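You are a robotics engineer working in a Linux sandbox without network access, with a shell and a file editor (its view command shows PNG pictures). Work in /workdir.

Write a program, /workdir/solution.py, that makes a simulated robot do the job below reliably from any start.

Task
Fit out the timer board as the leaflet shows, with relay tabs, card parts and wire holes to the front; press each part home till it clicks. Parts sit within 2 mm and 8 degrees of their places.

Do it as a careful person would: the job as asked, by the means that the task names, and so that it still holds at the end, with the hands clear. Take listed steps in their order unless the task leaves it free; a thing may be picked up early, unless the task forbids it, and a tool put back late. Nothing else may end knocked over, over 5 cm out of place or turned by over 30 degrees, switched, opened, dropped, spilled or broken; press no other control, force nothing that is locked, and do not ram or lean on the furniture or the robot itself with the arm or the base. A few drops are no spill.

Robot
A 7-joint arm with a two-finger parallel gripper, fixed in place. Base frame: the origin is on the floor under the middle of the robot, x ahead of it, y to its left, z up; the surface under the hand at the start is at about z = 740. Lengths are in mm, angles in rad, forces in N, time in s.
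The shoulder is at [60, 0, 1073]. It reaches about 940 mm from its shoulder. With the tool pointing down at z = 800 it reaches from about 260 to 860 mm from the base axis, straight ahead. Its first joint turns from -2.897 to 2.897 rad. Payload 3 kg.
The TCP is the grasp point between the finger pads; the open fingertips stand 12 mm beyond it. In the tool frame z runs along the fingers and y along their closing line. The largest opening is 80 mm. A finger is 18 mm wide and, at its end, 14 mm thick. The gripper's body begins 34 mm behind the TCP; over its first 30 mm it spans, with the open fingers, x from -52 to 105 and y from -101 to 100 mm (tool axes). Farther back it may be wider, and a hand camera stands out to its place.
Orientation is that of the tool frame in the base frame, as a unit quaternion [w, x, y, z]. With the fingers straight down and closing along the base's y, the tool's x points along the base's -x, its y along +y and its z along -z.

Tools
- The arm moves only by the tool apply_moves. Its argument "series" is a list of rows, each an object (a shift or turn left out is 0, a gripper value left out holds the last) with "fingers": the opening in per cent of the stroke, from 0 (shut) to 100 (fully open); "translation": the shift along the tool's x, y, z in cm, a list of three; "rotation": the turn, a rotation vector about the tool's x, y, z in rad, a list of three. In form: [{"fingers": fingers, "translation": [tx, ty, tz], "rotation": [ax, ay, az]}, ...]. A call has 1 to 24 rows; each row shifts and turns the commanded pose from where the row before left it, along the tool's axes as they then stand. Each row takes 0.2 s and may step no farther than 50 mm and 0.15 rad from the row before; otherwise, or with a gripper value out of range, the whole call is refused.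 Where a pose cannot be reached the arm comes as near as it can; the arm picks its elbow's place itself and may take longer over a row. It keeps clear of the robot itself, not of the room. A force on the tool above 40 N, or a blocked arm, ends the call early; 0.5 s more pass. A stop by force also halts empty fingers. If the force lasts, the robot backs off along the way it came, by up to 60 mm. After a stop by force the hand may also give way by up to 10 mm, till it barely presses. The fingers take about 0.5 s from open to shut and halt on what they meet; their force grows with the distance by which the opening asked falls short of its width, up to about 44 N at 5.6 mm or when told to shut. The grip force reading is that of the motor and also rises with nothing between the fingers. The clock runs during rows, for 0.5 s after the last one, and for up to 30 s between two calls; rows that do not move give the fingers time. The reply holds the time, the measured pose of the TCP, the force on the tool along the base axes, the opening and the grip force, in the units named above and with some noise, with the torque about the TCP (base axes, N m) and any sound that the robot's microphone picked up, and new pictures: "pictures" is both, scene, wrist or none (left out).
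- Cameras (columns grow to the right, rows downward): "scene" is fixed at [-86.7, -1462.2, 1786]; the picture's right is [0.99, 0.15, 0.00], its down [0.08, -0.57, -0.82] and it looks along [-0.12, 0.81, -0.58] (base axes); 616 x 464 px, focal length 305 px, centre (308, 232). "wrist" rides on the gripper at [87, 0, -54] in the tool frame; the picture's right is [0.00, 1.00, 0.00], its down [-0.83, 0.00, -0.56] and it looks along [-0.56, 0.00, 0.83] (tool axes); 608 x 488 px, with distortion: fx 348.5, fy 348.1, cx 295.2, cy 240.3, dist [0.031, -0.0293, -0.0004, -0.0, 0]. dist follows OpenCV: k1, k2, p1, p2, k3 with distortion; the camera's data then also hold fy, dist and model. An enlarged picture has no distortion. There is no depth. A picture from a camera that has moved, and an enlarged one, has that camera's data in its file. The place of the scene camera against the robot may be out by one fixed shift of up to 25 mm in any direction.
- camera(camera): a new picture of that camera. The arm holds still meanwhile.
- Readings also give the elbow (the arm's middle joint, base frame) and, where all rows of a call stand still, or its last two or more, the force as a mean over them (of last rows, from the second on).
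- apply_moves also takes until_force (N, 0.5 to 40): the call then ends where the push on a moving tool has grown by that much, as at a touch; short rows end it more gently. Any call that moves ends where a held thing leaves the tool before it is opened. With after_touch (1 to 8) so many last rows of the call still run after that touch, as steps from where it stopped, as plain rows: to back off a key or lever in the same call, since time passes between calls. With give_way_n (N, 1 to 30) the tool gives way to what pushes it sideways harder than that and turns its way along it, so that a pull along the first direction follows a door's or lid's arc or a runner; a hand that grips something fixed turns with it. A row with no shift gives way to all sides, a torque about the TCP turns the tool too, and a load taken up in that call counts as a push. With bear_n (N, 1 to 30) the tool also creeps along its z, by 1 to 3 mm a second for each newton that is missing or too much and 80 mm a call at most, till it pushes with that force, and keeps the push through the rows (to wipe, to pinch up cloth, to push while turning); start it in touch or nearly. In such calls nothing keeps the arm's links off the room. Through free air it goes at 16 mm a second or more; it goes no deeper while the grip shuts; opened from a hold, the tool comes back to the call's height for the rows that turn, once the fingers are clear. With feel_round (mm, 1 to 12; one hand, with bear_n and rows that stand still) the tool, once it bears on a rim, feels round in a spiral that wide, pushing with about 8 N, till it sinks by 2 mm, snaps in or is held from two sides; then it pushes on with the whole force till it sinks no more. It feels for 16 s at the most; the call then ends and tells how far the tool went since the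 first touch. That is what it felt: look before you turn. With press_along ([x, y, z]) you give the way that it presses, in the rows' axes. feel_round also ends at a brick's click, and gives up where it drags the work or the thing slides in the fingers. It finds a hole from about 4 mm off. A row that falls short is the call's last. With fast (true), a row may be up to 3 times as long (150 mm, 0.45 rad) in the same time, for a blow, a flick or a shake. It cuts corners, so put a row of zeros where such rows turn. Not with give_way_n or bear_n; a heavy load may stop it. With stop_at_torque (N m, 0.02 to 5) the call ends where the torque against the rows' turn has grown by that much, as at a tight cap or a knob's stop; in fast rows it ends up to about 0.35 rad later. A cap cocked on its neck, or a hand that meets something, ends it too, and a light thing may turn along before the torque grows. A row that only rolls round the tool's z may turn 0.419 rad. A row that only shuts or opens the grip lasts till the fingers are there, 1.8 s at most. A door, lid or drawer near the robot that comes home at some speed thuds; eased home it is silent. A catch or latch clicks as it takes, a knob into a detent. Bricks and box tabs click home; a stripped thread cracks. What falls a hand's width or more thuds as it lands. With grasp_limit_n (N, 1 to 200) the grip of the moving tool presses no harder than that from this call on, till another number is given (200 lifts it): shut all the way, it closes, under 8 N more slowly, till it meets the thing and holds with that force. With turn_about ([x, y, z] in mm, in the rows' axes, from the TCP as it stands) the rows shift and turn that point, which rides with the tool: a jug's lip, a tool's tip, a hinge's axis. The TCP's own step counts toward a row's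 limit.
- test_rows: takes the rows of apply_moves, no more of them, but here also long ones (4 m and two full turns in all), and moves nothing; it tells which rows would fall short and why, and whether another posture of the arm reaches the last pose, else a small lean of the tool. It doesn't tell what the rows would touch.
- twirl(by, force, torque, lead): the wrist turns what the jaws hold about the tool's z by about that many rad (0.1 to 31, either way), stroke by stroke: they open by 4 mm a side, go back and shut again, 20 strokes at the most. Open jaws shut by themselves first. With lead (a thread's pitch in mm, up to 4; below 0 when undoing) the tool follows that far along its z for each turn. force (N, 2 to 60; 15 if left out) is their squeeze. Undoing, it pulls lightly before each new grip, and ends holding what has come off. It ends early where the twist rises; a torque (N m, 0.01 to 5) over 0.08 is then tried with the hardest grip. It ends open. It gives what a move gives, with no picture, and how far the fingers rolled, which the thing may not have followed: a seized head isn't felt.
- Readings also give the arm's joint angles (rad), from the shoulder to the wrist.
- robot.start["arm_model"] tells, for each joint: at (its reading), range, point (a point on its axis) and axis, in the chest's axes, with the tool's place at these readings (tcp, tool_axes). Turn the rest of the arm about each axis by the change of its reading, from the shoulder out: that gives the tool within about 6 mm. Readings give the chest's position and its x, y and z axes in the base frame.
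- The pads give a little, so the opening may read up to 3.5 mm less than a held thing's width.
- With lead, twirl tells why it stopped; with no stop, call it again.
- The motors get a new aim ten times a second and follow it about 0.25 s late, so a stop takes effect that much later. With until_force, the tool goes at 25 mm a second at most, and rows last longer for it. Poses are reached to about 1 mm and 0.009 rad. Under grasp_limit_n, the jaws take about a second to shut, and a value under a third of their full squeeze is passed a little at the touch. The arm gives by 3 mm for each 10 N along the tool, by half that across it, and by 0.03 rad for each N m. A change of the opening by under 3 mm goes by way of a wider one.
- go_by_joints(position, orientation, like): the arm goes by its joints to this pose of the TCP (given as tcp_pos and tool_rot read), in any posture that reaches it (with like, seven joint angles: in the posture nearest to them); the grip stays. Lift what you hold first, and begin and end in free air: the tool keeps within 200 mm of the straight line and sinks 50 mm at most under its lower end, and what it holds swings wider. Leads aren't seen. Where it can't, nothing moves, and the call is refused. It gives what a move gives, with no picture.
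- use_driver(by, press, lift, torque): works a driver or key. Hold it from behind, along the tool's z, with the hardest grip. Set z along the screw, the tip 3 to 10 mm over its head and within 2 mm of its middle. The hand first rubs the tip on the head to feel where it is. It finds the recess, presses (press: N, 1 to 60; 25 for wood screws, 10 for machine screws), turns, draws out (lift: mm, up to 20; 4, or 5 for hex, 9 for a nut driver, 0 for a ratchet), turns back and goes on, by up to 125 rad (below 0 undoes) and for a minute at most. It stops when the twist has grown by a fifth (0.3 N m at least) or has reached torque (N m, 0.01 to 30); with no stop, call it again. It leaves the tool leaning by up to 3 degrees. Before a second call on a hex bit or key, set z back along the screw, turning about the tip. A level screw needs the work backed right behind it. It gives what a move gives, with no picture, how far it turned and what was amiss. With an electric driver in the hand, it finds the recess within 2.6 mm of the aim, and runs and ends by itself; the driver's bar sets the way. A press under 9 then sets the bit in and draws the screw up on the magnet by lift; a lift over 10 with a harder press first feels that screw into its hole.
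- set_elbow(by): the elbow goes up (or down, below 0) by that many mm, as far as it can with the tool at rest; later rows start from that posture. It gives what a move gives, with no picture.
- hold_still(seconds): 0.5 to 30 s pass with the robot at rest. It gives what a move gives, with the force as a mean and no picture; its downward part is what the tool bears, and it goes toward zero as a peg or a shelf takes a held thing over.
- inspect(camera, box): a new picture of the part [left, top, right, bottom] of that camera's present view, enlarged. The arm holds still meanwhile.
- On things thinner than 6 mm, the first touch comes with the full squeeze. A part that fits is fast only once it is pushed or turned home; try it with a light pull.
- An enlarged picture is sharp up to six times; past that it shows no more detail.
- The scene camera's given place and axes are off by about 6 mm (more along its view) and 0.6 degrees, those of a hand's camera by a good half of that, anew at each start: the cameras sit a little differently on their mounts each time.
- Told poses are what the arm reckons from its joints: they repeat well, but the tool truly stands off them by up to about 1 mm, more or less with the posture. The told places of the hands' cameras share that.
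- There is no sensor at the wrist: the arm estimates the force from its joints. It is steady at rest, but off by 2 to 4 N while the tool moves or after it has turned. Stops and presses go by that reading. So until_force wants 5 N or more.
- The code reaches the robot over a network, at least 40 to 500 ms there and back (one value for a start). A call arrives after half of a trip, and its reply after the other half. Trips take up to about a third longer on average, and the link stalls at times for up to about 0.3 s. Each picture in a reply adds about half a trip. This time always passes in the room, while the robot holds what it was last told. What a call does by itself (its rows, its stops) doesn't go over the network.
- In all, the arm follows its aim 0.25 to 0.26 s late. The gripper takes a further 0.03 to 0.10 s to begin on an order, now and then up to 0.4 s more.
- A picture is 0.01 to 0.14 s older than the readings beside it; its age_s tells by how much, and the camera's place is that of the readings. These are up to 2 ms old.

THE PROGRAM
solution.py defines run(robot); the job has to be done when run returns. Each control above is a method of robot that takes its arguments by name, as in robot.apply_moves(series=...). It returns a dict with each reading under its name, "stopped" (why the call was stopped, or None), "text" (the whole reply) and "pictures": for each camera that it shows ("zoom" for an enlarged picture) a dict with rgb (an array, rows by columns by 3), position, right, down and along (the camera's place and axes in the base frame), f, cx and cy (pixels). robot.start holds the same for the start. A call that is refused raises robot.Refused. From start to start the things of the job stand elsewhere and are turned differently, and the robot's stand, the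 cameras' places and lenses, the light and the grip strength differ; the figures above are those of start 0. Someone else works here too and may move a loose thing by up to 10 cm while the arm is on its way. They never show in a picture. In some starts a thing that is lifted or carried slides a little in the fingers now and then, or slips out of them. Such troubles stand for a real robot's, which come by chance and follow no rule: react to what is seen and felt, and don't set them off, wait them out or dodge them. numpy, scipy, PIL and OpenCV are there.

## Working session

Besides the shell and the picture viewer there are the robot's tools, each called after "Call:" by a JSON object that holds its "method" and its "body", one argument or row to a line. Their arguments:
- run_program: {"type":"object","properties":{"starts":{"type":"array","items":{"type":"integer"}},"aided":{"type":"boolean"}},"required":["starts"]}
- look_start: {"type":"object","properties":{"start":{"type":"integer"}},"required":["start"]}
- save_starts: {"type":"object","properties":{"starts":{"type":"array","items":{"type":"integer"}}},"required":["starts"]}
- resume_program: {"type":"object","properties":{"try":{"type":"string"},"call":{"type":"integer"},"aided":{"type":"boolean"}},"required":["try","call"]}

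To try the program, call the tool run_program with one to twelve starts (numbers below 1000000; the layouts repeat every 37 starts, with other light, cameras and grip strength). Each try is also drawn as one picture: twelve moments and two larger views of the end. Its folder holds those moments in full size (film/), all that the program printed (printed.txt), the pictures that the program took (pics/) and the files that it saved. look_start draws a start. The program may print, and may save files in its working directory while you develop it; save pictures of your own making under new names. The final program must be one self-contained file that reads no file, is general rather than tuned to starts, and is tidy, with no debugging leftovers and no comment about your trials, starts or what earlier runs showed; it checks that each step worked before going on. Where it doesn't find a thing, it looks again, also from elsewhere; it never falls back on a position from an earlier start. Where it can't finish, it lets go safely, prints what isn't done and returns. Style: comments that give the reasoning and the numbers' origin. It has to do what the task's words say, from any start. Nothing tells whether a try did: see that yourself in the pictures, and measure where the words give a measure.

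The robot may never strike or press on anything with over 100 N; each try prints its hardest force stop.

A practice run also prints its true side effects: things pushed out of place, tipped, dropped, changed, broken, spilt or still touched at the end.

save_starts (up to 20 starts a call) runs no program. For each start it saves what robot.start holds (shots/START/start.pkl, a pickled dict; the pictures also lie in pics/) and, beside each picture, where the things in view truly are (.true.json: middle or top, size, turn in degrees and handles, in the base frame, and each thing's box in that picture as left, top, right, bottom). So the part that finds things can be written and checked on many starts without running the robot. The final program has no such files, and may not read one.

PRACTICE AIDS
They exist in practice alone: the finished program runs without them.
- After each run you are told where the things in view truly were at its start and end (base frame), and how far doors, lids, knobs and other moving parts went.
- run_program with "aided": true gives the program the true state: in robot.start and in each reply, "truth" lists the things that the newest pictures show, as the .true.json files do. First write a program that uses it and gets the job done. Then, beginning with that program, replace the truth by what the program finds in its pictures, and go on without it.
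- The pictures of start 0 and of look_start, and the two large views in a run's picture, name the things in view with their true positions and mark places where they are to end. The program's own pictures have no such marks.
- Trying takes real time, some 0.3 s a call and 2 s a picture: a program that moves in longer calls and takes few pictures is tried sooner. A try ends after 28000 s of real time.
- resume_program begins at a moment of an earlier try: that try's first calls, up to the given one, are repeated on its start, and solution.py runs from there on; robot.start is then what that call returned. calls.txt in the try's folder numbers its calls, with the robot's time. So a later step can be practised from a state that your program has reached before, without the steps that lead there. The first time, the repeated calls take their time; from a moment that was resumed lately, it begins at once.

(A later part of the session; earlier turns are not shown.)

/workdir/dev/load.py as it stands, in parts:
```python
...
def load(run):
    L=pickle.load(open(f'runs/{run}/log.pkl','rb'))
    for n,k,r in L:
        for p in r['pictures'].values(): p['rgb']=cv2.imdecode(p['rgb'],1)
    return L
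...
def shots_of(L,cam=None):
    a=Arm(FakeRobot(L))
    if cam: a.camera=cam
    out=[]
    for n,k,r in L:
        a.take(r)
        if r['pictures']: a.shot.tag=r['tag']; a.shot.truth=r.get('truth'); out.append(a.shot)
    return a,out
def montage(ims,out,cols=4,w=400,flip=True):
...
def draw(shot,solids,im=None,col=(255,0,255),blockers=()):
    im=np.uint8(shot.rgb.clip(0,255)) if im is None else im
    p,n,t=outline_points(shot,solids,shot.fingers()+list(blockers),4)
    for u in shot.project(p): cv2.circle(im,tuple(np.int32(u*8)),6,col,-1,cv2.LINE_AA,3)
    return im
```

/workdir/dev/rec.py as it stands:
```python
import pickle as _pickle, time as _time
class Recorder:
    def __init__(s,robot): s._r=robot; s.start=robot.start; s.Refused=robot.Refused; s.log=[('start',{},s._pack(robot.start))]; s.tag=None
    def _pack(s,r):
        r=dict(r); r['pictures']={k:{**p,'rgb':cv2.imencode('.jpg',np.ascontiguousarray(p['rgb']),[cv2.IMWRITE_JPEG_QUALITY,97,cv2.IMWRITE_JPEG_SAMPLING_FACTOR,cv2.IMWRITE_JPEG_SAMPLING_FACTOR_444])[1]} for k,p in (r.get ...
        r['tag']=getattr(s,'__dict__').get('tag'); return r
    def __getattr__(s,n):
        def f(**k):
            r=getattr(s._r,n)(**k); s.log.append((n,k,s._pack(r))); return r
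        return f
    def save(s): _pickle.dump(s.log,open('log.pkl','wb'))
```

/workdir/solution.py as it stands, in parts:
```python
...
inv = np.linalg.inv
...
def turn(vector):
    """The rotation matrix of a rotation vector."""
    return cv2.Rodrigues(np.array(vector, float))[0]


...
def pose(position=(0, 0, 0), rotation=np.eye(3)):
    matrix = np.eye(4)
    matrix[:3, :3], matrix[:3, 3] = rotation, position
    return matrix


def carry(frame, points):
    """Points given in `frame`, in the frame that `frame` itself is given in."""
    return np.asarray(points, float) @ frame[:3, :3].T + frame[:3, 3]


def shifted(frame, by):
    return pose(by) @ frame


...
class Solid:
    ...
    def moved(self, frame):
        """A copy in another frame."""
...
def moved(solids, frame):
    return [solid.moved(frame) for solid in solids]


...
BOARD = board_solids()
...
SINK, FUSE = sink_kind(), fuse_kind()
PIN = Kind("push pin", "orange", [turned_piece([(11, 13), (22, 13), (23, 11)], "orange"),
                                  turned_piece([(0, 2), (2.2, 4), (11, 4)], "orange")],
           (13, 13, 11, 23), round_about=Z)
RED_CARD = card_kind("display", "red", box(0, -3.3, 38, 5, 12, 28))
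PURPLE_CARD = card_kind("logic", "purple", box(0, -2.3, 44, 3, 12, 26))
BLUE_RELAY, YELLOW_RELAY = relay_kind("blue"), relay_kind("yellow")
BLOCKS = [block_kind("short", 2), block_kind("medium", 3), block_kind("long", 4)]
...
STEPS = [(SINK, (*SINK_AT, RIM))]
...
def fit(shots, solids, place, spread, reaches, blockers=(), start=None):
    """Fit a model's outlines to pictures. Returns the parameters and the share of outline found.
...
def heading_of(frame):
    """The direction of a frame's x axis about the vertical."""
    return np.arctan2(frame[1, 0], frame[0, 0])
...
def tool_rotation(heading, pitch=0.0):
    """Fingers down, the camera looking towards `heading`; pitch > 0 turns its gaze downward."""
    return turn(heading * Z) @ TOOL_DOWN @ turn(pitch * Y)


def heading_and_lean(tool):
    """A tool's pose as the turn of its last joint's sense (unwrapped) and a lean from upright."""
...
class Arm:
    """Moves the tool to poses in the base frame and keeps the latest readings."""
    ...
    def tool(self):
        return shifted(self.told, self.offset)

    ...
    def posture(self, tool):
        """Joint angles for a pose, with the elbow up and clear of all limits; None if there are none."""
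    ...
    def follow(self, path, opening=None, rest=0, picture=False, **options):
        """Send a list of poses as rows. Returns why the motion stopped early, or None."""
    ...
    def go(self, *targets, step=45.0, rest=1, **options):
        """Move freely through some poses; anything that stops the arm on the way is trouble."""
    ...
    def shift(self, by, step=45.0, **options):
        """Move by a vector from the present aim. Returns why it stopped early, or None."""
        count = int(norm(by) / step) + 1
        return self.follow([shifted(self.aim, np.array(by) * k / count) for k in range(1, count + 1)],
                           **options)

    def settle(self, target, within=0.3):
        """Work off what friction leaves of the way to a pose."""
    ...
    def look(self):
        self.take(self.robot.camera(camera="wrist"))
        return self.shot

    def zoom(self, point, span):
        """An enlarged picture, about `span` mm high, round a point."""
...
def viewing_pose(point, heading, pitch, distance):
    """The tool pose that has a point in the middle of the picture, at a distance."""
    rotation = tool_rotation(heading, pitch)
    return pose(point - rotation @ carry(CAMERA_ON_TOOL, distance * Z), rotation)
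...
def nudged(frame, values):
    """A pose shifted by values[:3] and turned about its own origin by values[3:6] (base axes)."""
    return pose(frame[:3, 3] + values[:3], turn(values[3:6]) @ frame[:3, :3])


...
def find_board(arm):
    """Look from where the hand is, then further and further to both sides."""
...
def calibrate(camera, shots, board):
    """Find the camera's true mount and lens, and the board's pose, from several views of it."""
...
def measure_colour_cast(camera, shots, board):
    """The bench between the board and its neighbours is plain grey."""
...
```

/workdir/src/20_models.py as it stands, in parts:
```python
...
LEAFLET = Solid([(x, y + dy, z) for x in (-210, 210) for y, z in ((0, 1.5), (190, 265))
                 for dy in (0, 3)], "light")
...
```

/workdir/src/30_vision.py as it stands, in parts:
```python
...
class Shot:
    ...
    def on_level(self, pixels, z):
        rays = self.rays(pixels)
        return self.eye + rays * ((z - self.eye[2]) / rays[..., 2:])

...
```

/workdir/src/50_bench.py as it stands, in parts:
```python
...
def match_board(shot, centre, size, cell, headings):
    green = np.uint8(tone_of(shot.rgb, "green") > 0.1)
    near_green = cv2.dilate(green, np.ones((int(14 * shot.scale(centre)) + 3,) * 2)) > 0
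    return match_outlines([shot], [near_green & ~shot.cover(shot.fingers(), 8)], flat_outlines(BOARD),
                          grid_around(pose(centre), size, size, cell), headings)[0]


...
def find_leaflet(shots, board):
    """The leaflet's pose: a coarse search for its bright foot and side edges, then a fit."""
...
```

View /workdir/tmp/a.jpg

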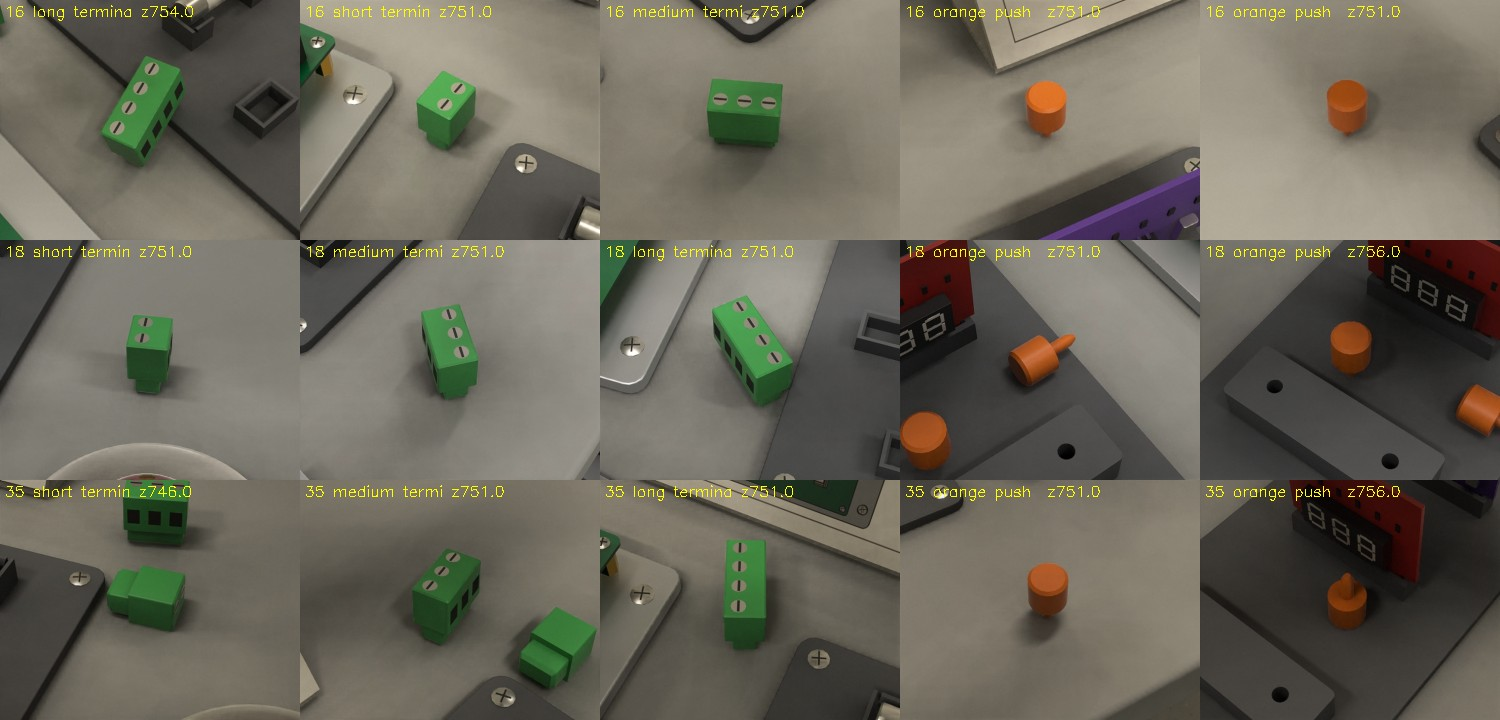

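```bash
cd /workdir; cat > dev/exp1.py <<'E'
np.set_printoptions(suppress=True,linewidth=170,precision=2)
def run(robot):
    robot=Recorder(robot)
    try: exp(robot)
    finally: robot.save()
def setup(robot):
    arm=Arm(robot)
    board=find_board(arm); ahead=heading_of(board)+np.pi/2; survey=[]; close=[]; things={}
    def note():
        for x in robot.log[-1][2].get('truth',[]): things[(x['name'],tuple(np.round(np.array(x['centre'])/3)))]=x
    robot.tag='survey'
    for x in (-270,0,270):
        arm.go(viewing_pose(carry(board,(x,-35,0)),ahead,0.35,400),picture=True); survey.append(arm.shot); note()
    robot.tag='cal'
    for h,p,d in ((-1.3,0.35,240),(-0.7,-0.1,230),(0,0.5,220),(0,-0.3,240),(0.7,0.1,200),(1.5,0.35,240)):
        arm.go(viewing_pose(carry(board,(0,-5,25)),ahead+h,p,d),picture=True); close.append(arm.shot); note()
    measure_colour_cast(arm.camera,survey,board)
    board=calibrate(arm.camera,survey+close,board)
    return arm,board,list(things.values())
def exp(robot):
    arm,board,T=setup(robot); bh=heading_of(board)
    names={SINK:'sink',PIN:'pin',RED_CARD:'red disp',PURPLE_CARD:'purple',FUSE:'fuse',BLUE_RELAY:'blue relay',YELLOW_RELAY:'yellow relay',BLOCKS[0]:'short',BLOCKS[1]:'medium',BLOCKS[2]:'long'}
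    ZG={SINK:22,PIN:25.5,RED_CARD:48,PURPLE_CARD:48,FUSE:12,BLUE_RELAY:36,YELLOW_RELAY:36,BLOCKS[0]:22,BLOCKS[1]:22,BLOCKS[2]:22}
    for n,(kind,seat) in enumerate(STEPS):
        c=[x for x in T if names[kind] in x['name']]
        if not c: print('no',kind.name); continue
        x=c[0]; T.remove(x); h=kind.corners[:,2].max()
        P=pose(np.array(x['centre'])-(0,0,h/2),turn(Z*np.radians(x['yaw'])))
        if kind in(PIN,FUSE): P[:3,:3]=board[:3,:3]
        if kind is PIN: P[:3,:3]=turn(Z*(bh+np.pi/2))
        mid=carry(P,kind.middle); az=np.arctan2(mid[1],mid[0]); shots=[]
        for dh in (-0.6,0.6):
            robot.tag=None; arm.go(viewing_pose(mid,az+dh,0,215)); robot.tag=('close',n); shots.append(arm.zoom(mid,110))
        sp=[2,2,2,.05,.05,.05] if 'card' in kind.name else [2,2,2,.002,.002,.05]
        v,share=fit(shots,kind.solids,lambda v,_:nudged(P,v),sp,(3,2,1,0.5,0.5)); P=nudged(P,v)
        print(f'== {n} {kind.name} fit',v[:3],np.degrees(v[3:]),round(share,2),'foot',(inv(board)@P)[:3,3])
        home=board@pose(seat)
        best=None
        for side in ((np.pi,) if kind is FUSE or kind is PIN else (0,np.pi)):
            G=pose((0,0,ZG[kind]),tool_rotation(side))
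            c=abs(heading_and_lean(P@G)[0]-az-0.79)
            if arm.posture(P@G) is not None and arm.posture(home@G) is not None and (best is None or c<best[0]): best=(c,G)
        if best is None: print('no grasp'); continue
        G=best[1]; tool=P@G; safe=board[2,3]+140
        def up(t): t=t.copy(); t[2,3]=safe; return t
        robot.tag=None
        arm.go(up(tool),shifted(tool,30*Z),opening=kind.body[1]+10); arm.settle(shifted(tool,30*Z))
        robot.tag=('pre',n); arm.zoom(mid,80); robot.tag=None
        s=arm.shift(-30*Z,until_force=8,rest=1); arm.settle(tool)
        arm.follow([],opening=0,rest=1)
        held=inv(arm.tool)@P; print('grip',s,arm.gap,arm.reply['grip_force'],'err',(arm.tool-tool)[:3,3],arm.force)
        arm.go(up(arm.aim),up(home@G)); 
        held=pose((held[0,3],0,held[2,3]),G[:3,:3].T)
        hover=shifted(home@inv(held),17*Z); arm.go(hover); arm.settle(hover)
        robot.tag=('hand',n); s1=arm.zoom(carry(arm.tool@held,(0,0,h/2-6)),h+35); robot.tag=('hover',n); s2=arm.look(); robot.tag=None
        v,share=fit([s1],kind.solids,lambda v,s:s.tool@nudged(held,v),[1,.5,1,.01,.03,.01],(2,1,0.5,0.3,0.3)); held=nudged(held,v)
        blk=moved(kind.solids,s2.tool@held)
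        w,sh2=fit([s2],BOARD,lambda v,_:nudged(board,v),[1,1,1,.002,.002,.003],(1.5,1,0.6,0.6),blockers=blk); B=nudged(board,w)
        print('hand',v[:3],np.degrees(v[3:]),round(share,2),'board',w[:3],np.degrees(w[3:]),round(sh2,2),'gap',arm.gap)
        goal=B@pose(seat)@inv(held); arm.settle(shifted(goal,12*Z),0.2)
        f0=arm.force; rows=[]; arm.sounds=''
        for k in range(22):
            s=arm.follow([shifted(arm.aim,-(2 if k<3 else 1)*Z)],rest=2)
            d=(inv(B)@arm.tool)[:3,3]-(inv(B)@goal)[:3,3]; f=arm.force-f0
            rows.append(f"{d[2]:.1f}/{f[2]:.0f}"+(f"[{arm.reply.get('sound')}]" if arm.reply.get('sound') else ''))
            if 'click' in arm.reply['text']: rows.append('CLICK'); 
            if f[2]>24 or s: break
        print(' '.join(rows),'lat',d[:2],f[:2],s)
        if n==0: print(arm.reply['text'],list(arm.reply))
        robot.tag=('in',n); arm.zoom(carry(home,(0,0,h/2)),h+35); robot.tag=None
        arm.shift(Z*max(f[2]-3,0)*0.3); arm.follow([],opening=kind.body[1]+8,rest=2); arm.go(up(arm.aim))
E
cat src/[1-5]*.py dev/rec.py dev/exp1.py > solution.py
```

```text
(no output)
```

Call:
{"method": "run_program", "body": {
  "starts": [0],
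  "aided": true
}}

```text
start 0: the program ran to its end; ended at 758 s after 665 calls; force stops 1, the hardest at 44 N; side effects: none; picture: runs/008_start0/film.png
truly, at the start (base frame, mm): finned heat sink middle [462.0, -125.0, 753.0], turned 29.0 degrees; orange push pin middle [561.0, 267.0, 751.0], turned -4.0 degrees; orange push pin middle [689.0, 44.0, 751.0], turned 135.0 degrees; red display card middle [600.0, 185.0, 770.0], turned -90.0 degrees; purple logic card middle [651.0, 185.0, 770.0], turned -90.0 degrees; cartridge fuse middle [657.0, -282.0, 756.0], turned -90.0 degrees; cartridge fuse middle [619.0, -282.0, 756.0], turned -90.0 degrees; blue relay middle [485.0, 142.0, 761.0], turned -124.0 degrees; yellow relay middle [440.0, -54.0, 761.0], turned -18.0 degrees; blue relay middle [487.0, 50.0, 761.0], turned -124.0 degrees; short terminal block middle [442.0, -219.0, 751.0], turned 95.0 degrees; medium terminal block middle [451.0, -266.0, 751.0], turned -112.0 degrees; long terminal block middle [658.0, -383.0, 751.0], turned 55.0 degrees; leaflet middle [830.0, -124.0, 873.0], turned -87.0 degrees
truly, at the end (base frame, mm): finned heat sink middle [649.0, -120.0, 781.0], turned -90.0 degrees; orange push pin middle [649.0, -90.0, 773.0], turned -94.0 degrees; orange push pin middle [649.0, -150.0, 773.0], turned 45.0 degrees; red display card middle [659.0, 26.0, 785.0], turned -90.0 degrees; purple logic card middle [659.0, -42.0, 785.0], turned -90.0 degrees; cartridge fuse middle [593.0, -121.0, 769.0], turned -90.0 degrees; cartridge fuse middle [557.0, -120.0, 769.0], turned -90.0 degrees; blue relay middle [607.0, 38.0, 781.0], turned -90.0 degrees; yellow relay middle [607.0, 0.0, 781.0], turned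 -90.0 degrees; blue relay middle [607.0, -38.0, 781.0], turned -90.0 degrees; short terminal block middle [553.0, 40.0, 772.0], turned -90.0 degrees; medium terminal block middle [553.0, 4.0, 772.0], turned -90.0 degrees; long terminal block middle [553.0, -42.0, 772.0], turned -90.0 degrees; leaflet middle [842.0, -124.0, 873.0], turned -90.0 degrees; red trackball ball middle [529.0, -406.0, 764.0], turned 0.0 degrees; small white dish middle [529.0, -406.0, 750.0], turned 0.0 degrees
3 43.9 err [-0.28  0.79  0.65] [-0.39 -0.28 -0.75]
hand [ 0.13  0.19 -0.11] [ 0.04 -0.03 -0.04] 0.82 board [-0.2  -0.14  0.07] [-0.02 -0.02  0.02] 0.48 gap 27.3
10.0/1 8.5/1 6.7/2 6.4/4 6.3/5 5.9/7 5.5/9 5.4/10 4.8/10 4.6/12 4.0/14 1.8/13 1.5/13 0.4/14 0.4/16 0.4/18 0.4/20 0.3/23 0.3/25 lat [0.14 0.3 ] [-10.24  -0.95] None
== 8 yellow relay fit [-0.43  0.11  0.34] [ 0.06 -0.04  0.51] 0.84 foot [   4.25 -167.29    0.66]
grip None 27.3 43.6 err [ 0.   -0.05  0.03] [-0.28  0.07 -0.46]
hand [-0.    0.26 -0.4 ] [-0.07 -0.44 -0.12] 0.65 board [-0.08 -0.03  0.18] [ 0.06 -0.07 -0.04] 0.58 gap 27.3
10.0/0 8.1/1 6.9/3 5.9/4 5.8/6 5.5/7 5.5/9 4.4/10 4.4/10 3.9/13 3.8/14 1.9/13 1.1/13 0.2/14 0.2/15 0.2/17 0.2/19 0.2/21 0.2/23 0.1/26 lat [-0.29  0.08] [-5.59 -0.22] None
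== 9 blue relay fit [-0.95 -0.04  1.06] [-0.03 -0.03  0.06] 0.92 foot [ -99.57 -120.75    1.39]
grip None 27.3 44.0 err [-0.05  0.54 -0.36] [-0.73 -1.39 -0.49]
hand [-0.36 -0.22  3.82] [0.72 0.16 0.03] 0.86 board [-0.11  0.15  0.21] [ 0.   -0.05 -0.  ] 0.45 gap 27.0
9.3/0 8.1/2 6.8/3 6.5/5 6.5/6 6.1/8 5.4/10 5.3/10 4.4/12 3.9/14 3.9/15 3.6/16 0.8/13 0.6/15 0.6/17 0.5/19 0.5/22 0.5/24 0.5/26 lat [0.33 0.14] [-6.83  1.44] None
== 10 short terminal block fit [ 0.62 -0.03  1.6 ] [ 0.01 -0.01  0.34] 0.93 foot [ 169.39 -164.34    1.02]
grip None 12.1 44.1 err [-0.55 -0.18  0.42] [1.47 0.   0.07]
hand [0.34 0.31 0.82] [-0.26 -0.21  0.08] 0.34 board [-0.04 -1.05 -0.02] [ 0.06 -0.06  0.03] 0.42 gap 12.1
10.2/-0 8.1/-0 6.5/0 6.0/1 5.7/3 3.5/1 2.4/1 1.6/1 1.2/2 0.2/3 0.2/5 0.2/7 0.2/10 0.2/12 0.2/15 0.2/17 0.2/19 0.2/22 0.2/24 lat [-0.82 -0.17] [-5.33  3.68] None
== 11 medium terminal block fit [ 0.12 -0.1   1.49] [-0.05 -0.13 -0.03] 0.88 foot [ 216.47 -155.86    0.91]
grip None 12.1 43.9 err [-0.91  0.14  0.65] [1.06 0.77 1.16]
hand [-0.57  0.22 -1.36] [-0.08 -5.5  -0.09] 0.44 board [-0.4   0.2   0.02] [-0.   -0.11  0.01] 0.5 gap 12.1
10.5/-0 8.1/-0 7.3/1 6.5/3 6.0/4 3.5/1 3.1/1 2.7/3 2.5/5 2.3/6 2.2/9 2.0/11 2.0/13 2.0/14 1.9/16 1.8/19 1.8/21 1.7/24 lat [-0.73 -0.33] [-5.73 -0.12] None
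== 12 long terminal block fit [0.68 0.23 1.84] [-0.08 -0.13 -0.3 ] 0.95 foot [333.26  51.63   1.27]
grip None 12.1 43.8 err [-0.24  0.09 -0.48] [-0.25 -0.89  0.62]
hand [-0.36  0.08  0.46] [ 0.52 -0.63  0.31] 0.72 board [-0.07 -0.21 -0.03] [ 0.03 -0.04 -0.05] 0.35 gap 12.1
9.9/0 7.8/0 6.4/0 5.6/2 5.2/3 5.0/5 2.2/0 0.7/1 0.6/3 -0.6/4 -0.6/4 -0.6/9 -0.6/12 -0.6/15 -0.6/17 -0.6/19 -0.6/22 -0.6/25 lat [0.73 0.26] [-10.13  -1.8 ] None
```

```bash
cd /workdir; cat runs/008_start0/printed.txt | head -48
```

```text
== 0 heat sink fit [-0.42  0.85  1.25] [ 0.11 -0.1  -0.38] 0.85 foot [  74.52 -145.32    1.22]
grip None 35.3 43.8 err [-0.36 -0.12  0.34] [-1.08  0.23 -1.33]
hand [-0.3   0.25  0.71] [0.04 0.11 0.01] 0.71 board [-0.18  0.2   0.47] [ 0.12 -0.05  0.02] 0.83 gap 35.3
10.5/0 8.2/-0 6.4/-1 5.1/-0 5.1/-1 3.6/-0 2.1/0 1.1/-0 0.2/-1 -0.1/1 -0.1/2 -0.1/5 -0.1/6 -0.1/9 -0.1/10 -0.1/12 -0.1/14 -0.1/17 -0.1/18 -0.1/21 -0.2/23 -0.2/26 lat [0.33 0.65] [-6.64  1.44] None
clock: 84.1
tcp_pos: [649.8, -118.6, 791.6]
tool_rot: [0.0, 0.707, 0.707, 0.002]
force: [-5.7, -1.4, 22.9]
mean force: [-5.54, -1.26, 22.79]
torque: [0.39, 0.3, 0.11]
finger_gap: 35.3
grip_force: 43.9
joint angles: [0.147, 0.641, -0.337, 1.991, 0.384, 0.569, 1.115]
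elbow: [312.9, 9.9, 1279.9]
joints allow a turn about the tool's z of: [1.222, -5.585]
chest position: [-0.7, 0.2, 1073.0]
chest axes: [[1.0, 0.0, 0.0007], [0.0, 1.0, -0.0002], [-0.0007, 0.0002, 1.0]] ['stopped', 'text', 'clock', 'tcp_pos', 'tool_rot', 'force', 'mean force', 'torque', 'finger_gap', 'grip_force', 'joint angles', 'elbow', "joints allow a turn about the tool's z of", 'chest position', 'chest axes', 'truth', 'pictures']
== 1 push pin fit [-0.31  1.26  1.72] [-0.   -0.01 -0.68] 0.96 foot [-317.83  -45.99    1.14]
grip None 11.5 44.2 err [-0.5   0.07  0.15] [-0.19 -1.06 -0.34]
hand [ 0.08  0.23 -0.27] [0.05 0.   0.02] 0.6 board [-0.93  0.2  -0.01] [ 0.02 -0.01  0.01] 0.6 gap 11.5
10.5/1 9.2/2 7.2/2 6.8/3 6.6/4 5.7/5 5.5/6 4.9/7 4.7/8 2.5/7 1.5/7 0.5/7 0.5/9 0.5/11 0.5/13 0.5/15 0.4/18 0.4/20 0.4/22 0.4/24 lat [ 0.42 -0.16] [-9.04  1.09] None
== 2 push pin fit [-0.2   0.97  1.53] [-0.01 -0.   -0.14] 0.61 foot [-94.46  82.     0.95]
grip stopped in row 2: the force on the tool changed by as much as was asked; the commanded pose now lies on the row's line, as far along as the tool got 11.2 44.0 err [ 1.74 -0.69  3.74] [ 5.18 -0.95  2.59]
hand [ 0.52  0.15 -0.52] [ 0.1   0.37 -0.  ] 0.8 board [-0.31  1.08  0.25] [0.   0.01 0.02] 0.55 gap 11.2
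11.5/3 11.5/6 7.3/6 6.8/3 6.1/5 5.8/5 4.9/7 4.9/8 4.4/9 4.1/10 1.4/8 1.2/8 0.7/10 0.7/14 0.7/15 0.6/18 0.6/19 0.6/22 0.5/23 0.5/23 0.5/25 lat [0.91 0.08] [-10.35   0.61] None
== 3 red display card fit [3.59 0.8  1.45] [ 0.18 -3.76  0.1 ] 0.97 foot [-235.35   -3.13    6.37]
grip None 0.9 43.9 err [ 0.67 -0.48  0.35] [-0.79 -0.26  0.7 ]
hand [0.53 0.06 0.25] [ 0.15 -0.21  0.18] 0.69 board [-0.38 -0.04  0.16] [ 0.01 -0.06  0.01] 0.87 gap 0.9
10.0/0 8.4/1 7.1/2 6.6/4 6.6/4 6.2/5 5.7/7 5.3/9 4.8/10 4.7/11 4.1/12 1.5/11 1.0/11 0.2/13 0.1/14 -0.0/16 -0.0/18 -0.1/20 -0.0/22 -0.0/22 -0.1/24 -0.1/25 lat [0.14 0.63] [-3.41  0.52] None
== 4 purple logic card fit [2.69 0.69 1.02] [ 0.11 -3.09  0.12] 0.78 foot [-235.2    46.97    5.94]
grip None 0.9 44.3 err [-0.15 -0.46  0.28] [ 0.61  1.23 -0.84]
hand [-0.    0.09 -0.02] [ 0.13 -0.09  0.17] 0.43 board [-0.09  0.01  0.23] [-0.05 -0.01 -0.  ] 0.7 gap 0.9
9.8/-0 8.3/1 7.0/3 6.6/4 6.0/6 5.5/6 5.0/8 5.0/9 4.3/10 3.9/12 3.8/13 1.4/10 -0.1/12 -0.1/12 -0.2/14 -0.3/16 -0.3/18 -0.4/20 -0.4/22 -0.4/24 -0.6/26 lat [0.13 1.35] [-5.53 -0.1 ] None
== 5 fuse fit [0.22 0.72 0.94] [ 0.03 -0.01  0.09] 0.98 foot [231.77  50.23  11.71]
grip None 9.0 44.1 err [-0.7  -0.25  0.1 ] [ 0.49 -0.14 -1.33]
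hand [-1.86  0.45  1.3 ] [ 0.07 -0.89  0.42] 0.87 board [-0.25  0.59  0.43] [-0.02 -0.04  0.07] 0.45 gap 9.0
10.3/0 8.1/-0 6.3/0 5.4/0 4.3/0 3.4/0 2.6/1 2.4/2 2.1/5 1.7/7 1.5/7 1.2/9 -0.1/10 -0.3/11 -1.8/10 -2.7/10 -3.4/12 -3.5/13 -3.5/15 -3.6/17 -3.7/20 -3.7/22 lat [-0.79 -0.29] [-8.7  6.2] None
== 6 fuse fit [0.45 0.56 0.53] [ 0.03 -0.01  0.15] 0.88 foot [231.91  12.46  11.3 ]
grip None 9.0 43.8 err [ 0.24 -0.18 -0.12] [-0.45 -0.36  1.2 ]
hand [-2.09  0.35 -0.06] [ 0.09 -1.65  0.66] 0.83 board [0.03 0.36 0.36] [-0.06 -0.07  0.03] 0.55 gap 9.0
9.8/1 7.9/1 5.8/1 4.9/0 3.9/1 2.9/0 2.0/1 1.8/3 1.7/6 1.6/8 1.3/10 1.1/10 0.8/12 -1.8/9 -2.5/9 -3.0/9 -3.3/12 -3.4/15 -3.6/17 -3.6/17 -3.9/20 -4.0/23 lat [-1.29 -0.49] [-9.31  6.55] None
== 7 blue relay fit [-0.64  0.37  0.68] [-0.05 -0.07  0.42] 0.93 foot [-191.98 -122.38    1.  ]
grip None 27.3 43.9 err [-0.28  0.79  0.65] [-0.39 -0.28 -0.75]
hand [ 0.13  0.19 -0.11] [ 0.04 -0.03 -0.04] 0.82 board [-0.2  -0.14  0.07] [-0.02 -0.02  0.02] 0.48 gap 27.3
10.0/1 8.5/1 6.7/2 6.4/4 6.3/5 5.9/7 5.5/9 5.4/10 4.8/10 4.6/12 4.0/14 1.8/13 1.5/13 0.4/14 0.4/16 0.4/18 0.4/20 0.3/23 0.3/25 lat [0.14 0.3 ] [-10.24  -0.95] None
== 8 yellow relay fit [-0.43  0.11  0.34] [ 0.06 -0.04  0.51] 0.84 foot [   4.25 -167.29    0.66]
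grip None 27.3 43.6 err [ 0.   -0.05  0.03] [-0.28  0.07 -0.46]
hand [-0.    0.26 -0.4 ] [-0.07 -0.44 -0.12] 0.65 board [-0.08 -0.03  0.18] [ 0.06 -0.07 -0.04] 0.58 gap 27.3
```

View /workdir/runs/008_start0/film.png

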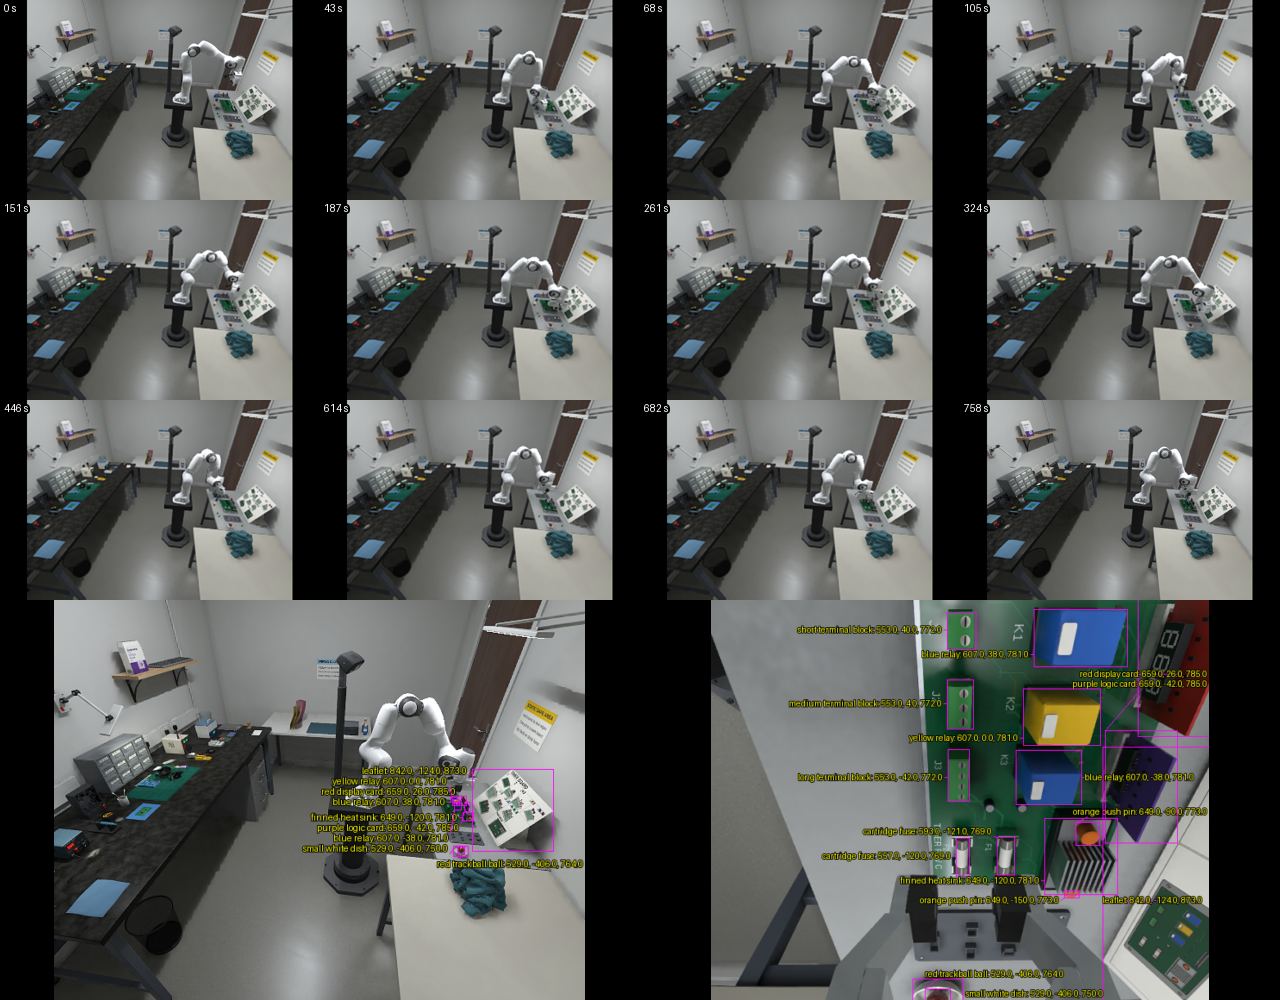

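```bash
cd /workdir; cat > tmp/v.py <<'E'
exec(open('dev/load.py').read())
L=load('008_start0')
import collections
print(collections.Counter(k for _,_,r in L for k in r))
for i,(n,k,r) in enumerate(L):
    t=r.get('text','')
    extra=[l for l in t.split('\n') if l.split(':')[0] not in r]
    if r.get('stopped') or (extra and n=='apply_moves' and i<200 and 'pic' not in str(extra)): print(i,n,r.get('stopped'),extra,r.get('force'),r.get('tcp_pos'))
a,S=shots_of(L)
ims=[(x.raw,str(x.tag)) for x in S if x.tag and x.tag[0] in('hand','in') and x.tag[1] in(0,1,3,4,5,7,9,10,11,12)]
montage(ims,'tmp/a.jpg',4,380)
E
./py tmp/v.py
```

```text
Counter({'stopped': 666, 'text': 666, 'truth': 666, 'pictures': 666, 'tag': 666, 'clock': 588, 'tcp_pos': 588, 'tool_rot': 588, 'force': 588, 'torque': 588, 'finger_gap': 588, 'grip_force': 588, 'joint angles': 588, 'elbow': 588, 'chest position': 588, 'chest axes': 588, "joints allow a turn about the tool's z of": 587, 'stops so far': 475, 'mean force': 290, '2.83 times; it has an f, cx and cy of its own': 13, 'taken': 13, 'heard': 12, '2.81 times; it has an f, cx and cy of its own': 10, '2.32 times; it has an f, cx and cy of its own': 3, '2.78 times; it has an f, cx and cy of its own': 3, '2.34 times; it has an f, cx and cy of its own': 2, '2.84 times; it has an f, cx and cy of its own': 2, '2.27 times; it has an f, cx and cy of its own': 2, '2.06 times; it has an f, cx and cy of its own': 2, '1.99 times; it has an f, cx and cy of its own': 2, '3.46 times; it has an f, cx and cy of its own': 2, '2.31 times; it has an f, cx and cy of its own': 2, '2.18 times; it has an f, cx and cy of its own': 2, '2.10 times; it has an f, cx and cy of its own': 2, 'arm_model': 1, '2.61 times; it has an f, cx and cy of its own': 1, '2.53 times; it has an f,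 cx and cy of its own': 1, '2.72 times; it has an f, cx and cy of its own': 1, 'stopped in row 2': 1, 'stopped in row 1': 1, '2.94 times; it has an f, cx and cy of its own': 1, '2.30 times; it has an f, cx and cy of its own': 1, '3.26 times; it has an f, cx and cy of its own': 1, '3.22 times; it has an f, cx and cy of its own': 1, '2.80 times; it has an f, cx and cy of its own': 1, '2.38 times; it has an f, cx and cy of its own': 1, '2.39 times; it has an f, cx and cy of its own': 1, '2.41 times; it has an f, cx and cy of its own': 1, '2.17 times; it has an f, cx and cy of its own': 1, '2.16 times; it has an f, cx and cy of its own': 1, '2.69 times; it has an f, cx and cy of its own': 1, '2.66 times; it has an f, cx and cy of its own': 1, '2.85 times; it has an f, cx and cy of its own': 1, '2.76 times; it has an f, cx and cy of its own': 1, '2.64 times; it has an f, cx and cy of its own': 1})
125 apply_moves stopped in row 2: the force on the tool changed by as much as was asked; the commanded pose now lies on the row's line, as far along as the tool got [] [-0.5, -1.2, 0.9] [690.5, 44.8, 773.1]
128 apply_moves stopped in row 1: the force on the tool passed its limit at 44 N (the readings are from after the stop); the commanded pose is now the measured one [] [3.7, -0.6, -6.8] [691.3, 45.3, 770.7]
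```

View /workdir/tmp/a.jpg

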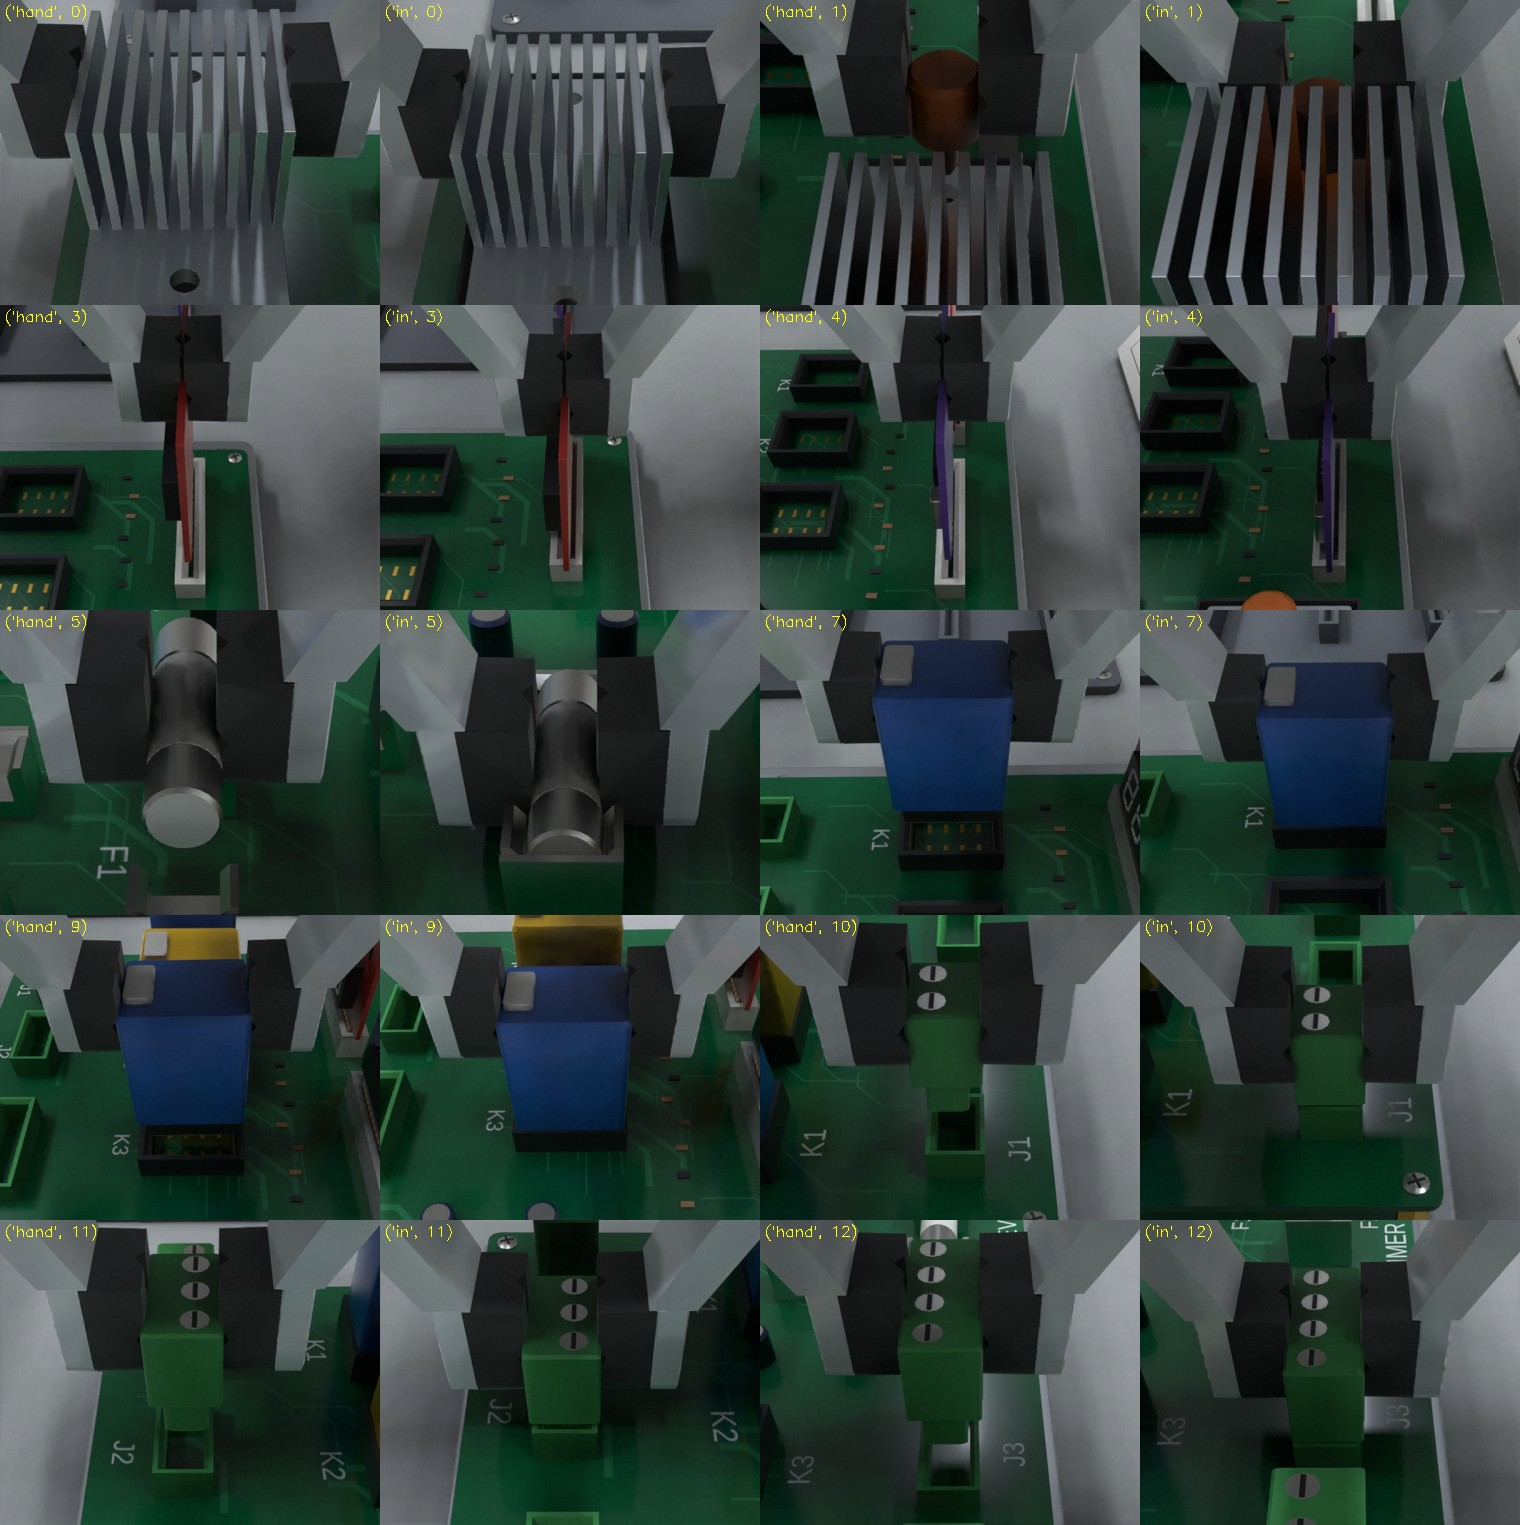

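```bash
cd /workdir; cat > tmp/v.py <<'E'
exec(open('dev/load.py').read())
L=load('008_start0')
for i,(n,k,r) in enumerate(L):
    if 'heard' in r: print(i,repr(r['heard']),[ (L[j][2]['tcp_pos'][2],L[j][2]['force'][2]) for j in (i-2,i-1,i,i+1)])
print(L[300][2]['stops so far'])
t=[x for x in L[-2][2]['truth']] or [x for x in L[-5][2]['truth']]
for j in range(len(L)-1,0,-1):
    if L[j][2]['truth']: 
        for x in L[j][2]['truth']: print(x)
        break
E
./py tmp/v.py; cat tmp/tab.py
```

```text
102 'snap' [(791.9, 8.8), (789.7, 7.6), (788.7, 7.5), (787.7, 7.9)]
153 'snap' [(794.8, 8.6), (794.5, 9.4), (791.8, 7.5), (791.6, 7.2)]
208 'snap' [(813.7, 12.1), (811.1, 11.1), (810.6, 10.9), (809.8, 12.9)]
255 'snap' [(812.9, 11.9), (810.5, 9.6), (809.0, 11.0), (809.0, 11.4)]
311 'snap' [(779.5, 9.4), (778.0, 8.6), (777.1, 8.7), (776.4, 10.8)]
360 'snap' [(779.1, 13.6), (776.5, 10.3), (775.8, 10.0), (775.3, 10.8)]
406 'snap' [(802.0, 10.9), (801.4, 12.9), (799.2, 11.6), (798.9, 11.7)]
450 'snap' [(800.3, 12.1), (798.4, 11.6), (797.6, 11.0), (796.7, 11.7)]
502 'snap' [(804.1, 13.8), (803.8, 15.5), (801.0, 12.3), (800.8, 14.1)]
551 'snap' [(785.7, -3.8), (785.3, -2.6), (784.3, -1.4), (784.3, 0.4)]
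602 'snap' [(784.6, 3.2), (784.4, 4.9), (784.2, 6.2), (784.1, 9.1)]
653 'snap' [(783.5, -1.8), (783.4, 0.2), (782.2, 1.7), (782.2, 1.3)]
1, the hardest at 44 N
{'name': 'finned heat sink', 'centre': [649.0, -120.0, 781.0], 'size': [76.0, 36.0, 26.0], 'yaw': -90.0, 'tilt': 0, 'foot_top_z': [768.0, 794.0]}
{'name': 'orange push pin', 'centre': [649.0, -90.0, 773.0], 'size': [13.0, 13.0, 23.0], 'yaw': -94.0, 'tilt': 0, 'foot_top_z': [761.0, 784.0]}
{'name': 'purple logic card', 'centre': [659.0, -42.0, 785.0], 'size': [56.0, 5.0, 50.0], 'yaw': -90.0, 'tilt': 0, 'foot_top_z': [760.0, 810.0]}
{'name': 'cartridge fuse', 'centre': [593.0, -121.0, 769.0], 'size': [38.0, 10.0, 10.0], 'yaw': -90.0, 'tilt': 5, 'foot_top_z': [763.0, 774.0]}
{'name': 'cartridge fuse', 'centre': [557.0, -120.0, 769.0], 'size': [38.0, 10.0, 10.0], 'yaw': -90.0, 'tilt': 8, 'foot_top_z': [763.0, 775.0]}
{'name': 'blue relay', 'centre': [607.0, 38.0, 781.0], 'size': [22.0, 28.0, 41.0], 'yaw': -90.0, 'tilt': 0, 'foot_top_z': [760.0, 801.0]}
{'name': 'yellow relay', 'centre': [607.0, 0.0, 781.0], 'size': [22.0, 28.0, 41.0], 'yaw': -90.0, 'tilt': 0, 'foot_top_z': [760.0, 801.0]}
{'name': 'blue relay', 'centre': [607.0, -38.0, 781.0], 'size': [22.0, 28.0, 41.0], 'yaw': -90.0, 'tilt': 0, 'foot_top_z': [760.0, 801.0]}
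{'name': 'short terminal block', 'centre': [553.0, 40.0, 772.0], 'size': [15.0, 13.0, 23.0], 'yaw': -90.0, 'tilt': 0, 'foot_top_z': [760.0, 783.0]}
{'name': 'medium terminal block', 'centre': [553.0, 4.0, 772.0], 'size': [23.0, 13.0, 23.0], 'yaw': -90.0, 'tilt': 0, 'foot_top_z': [760.0, 783.0]}
{'name': 'long terminal block', 'centre': [553.0, -42.0, 772.0], 'size': [30.0, 13.0, 23.0], 'yaw': -90.0, 'tilt': 0, 'foot_top_z': [760.0, 783.0]}
{'name': 'leaflet', 'centre': [842.0, -124.0, 873.0], 'size': [420.0, 193.0, 265.0], 'yaw': -90.0, 'tilt': 0, 'foot_top_z': [740.0, 1005.0]}
{'name': 'red trackball ball', 'centre': [529.0, -406.0, 764.0], 'size': [34.0, 34.0, 34.0], 'yaw': 0.0, 'tilt': 0, 'foot_top_z': [747.0, 781.0]}
{'name': 'small white dish', 'centre': [529.0, -406.0, 750.0], 'size': [70.0, 68.0, 19.0], 'yaw': 0.0, 'tilt': 0, 'foot_top_z': [740.0, 759.0]}
import json,numpy as np,cv2
im=np.full((700,1700,3),255,np.uint8); px=lambda x,y:(int(850+x*1.8),int(350-y*1.8))
for b in((0,0,230,150),(-235,-16,100,180),(232,-16,100,180)): cv2.rectangle(im,px(b[0]-b[2]/2,b[1]-b[3]/2),px(b[0]+b[2]/2,b[1]+b[3]/2),(0,0,0))
for s in range(37):
    t=json.load(open(f'shots/{s}/pics/000_scene.true.json'))['things']+json.load(open(f'shots/{s}/pics/000_wrist.true.json'))['things']
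    u={(x['name'],tuple(x['centre'])):x for x in t}
    c=[x for x in u.values() if 'red disp' in x['name']][0]; a=np.radians(c['yaw']); R=np.array([[np.cos(a),-np.sin(a)],[np.sin(a),np.cos(a)]])
    o=np.array(c['centre'][:2])-R@[-235,-7]; f=lambda p:R.T@(np.array(p[:2])-o)
    print(s,'base',f([0,0]).round(),[(x['name'][:4],f(x['centre']).round().tolist(),x.get('yaw',0)-c['yaw']) for x in u.values() if x['name'][:4] in('leaf','smal','teal')])
    for x in u.values():
        n=x['name']; col=(0,140,255) if 'pin' in n else (0,160,0) if 'term' in n else (255,0,0) if 'relay' in n else (90,90,90) if 'sink' in n else (0,0,255)
        cv2.circle(im,px(*f(x['centre'])),4,col,-1)
        if 'pin' in n or 'term' in n or 'sink' in n: cv2.putText(im,str(s),px(*f(x['centre'])+[3,0]),0,.35,col)
cv2.imwrite('tmp/a.png',im)
```

```bash
cd /workdir; cat >> dev/load.py <<'E'
import os
def calibrated(run):
    """shots, board with a cached calibration"""
    L=load(run); a,S=shots_of(L); f=f'runs/{run}/cal.pkl'
    sv=[x for x in S if x.tag=='survey'][:3]
    if os.path.exists(f): a.camera.__dict__,board=pickle.load(open(f,'rb'))
    else:
        sh=sv[1]; c=sh.on_level(sh.centre,740); az=np.arctan2(c[1],c[0])-np.pi/2
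        _,board=match_board(sh,c,500,2.5,az+np.radians(np.arange(-45,46,3)))
        measure_colour_cast(a.camera,sv,board)
        board=calibrate(a.camera,sv+[x for x in S if x.tag=='cal'],board); pickle.dump((a.camera.__dict__,board),open(f,'wb'))
    return a,S,board
E
cat > tmp/v.py <<'E'
exec(open('dev/load.py').read())
ims=[]
for s in (0,16,18,35):
    a,S,board=calibrated(f'007_start{s}')
    sv=[x for x in S if x.tag=='survey']; lf=find_leaflet(sv,board)
    ims+=[draw(x,moved([LEAFLET],lf)) for x in sv]
montage(ims,'tmp/a.jpg',3,500)
E
./py tmp/v.py
```

```text
(no output)
```

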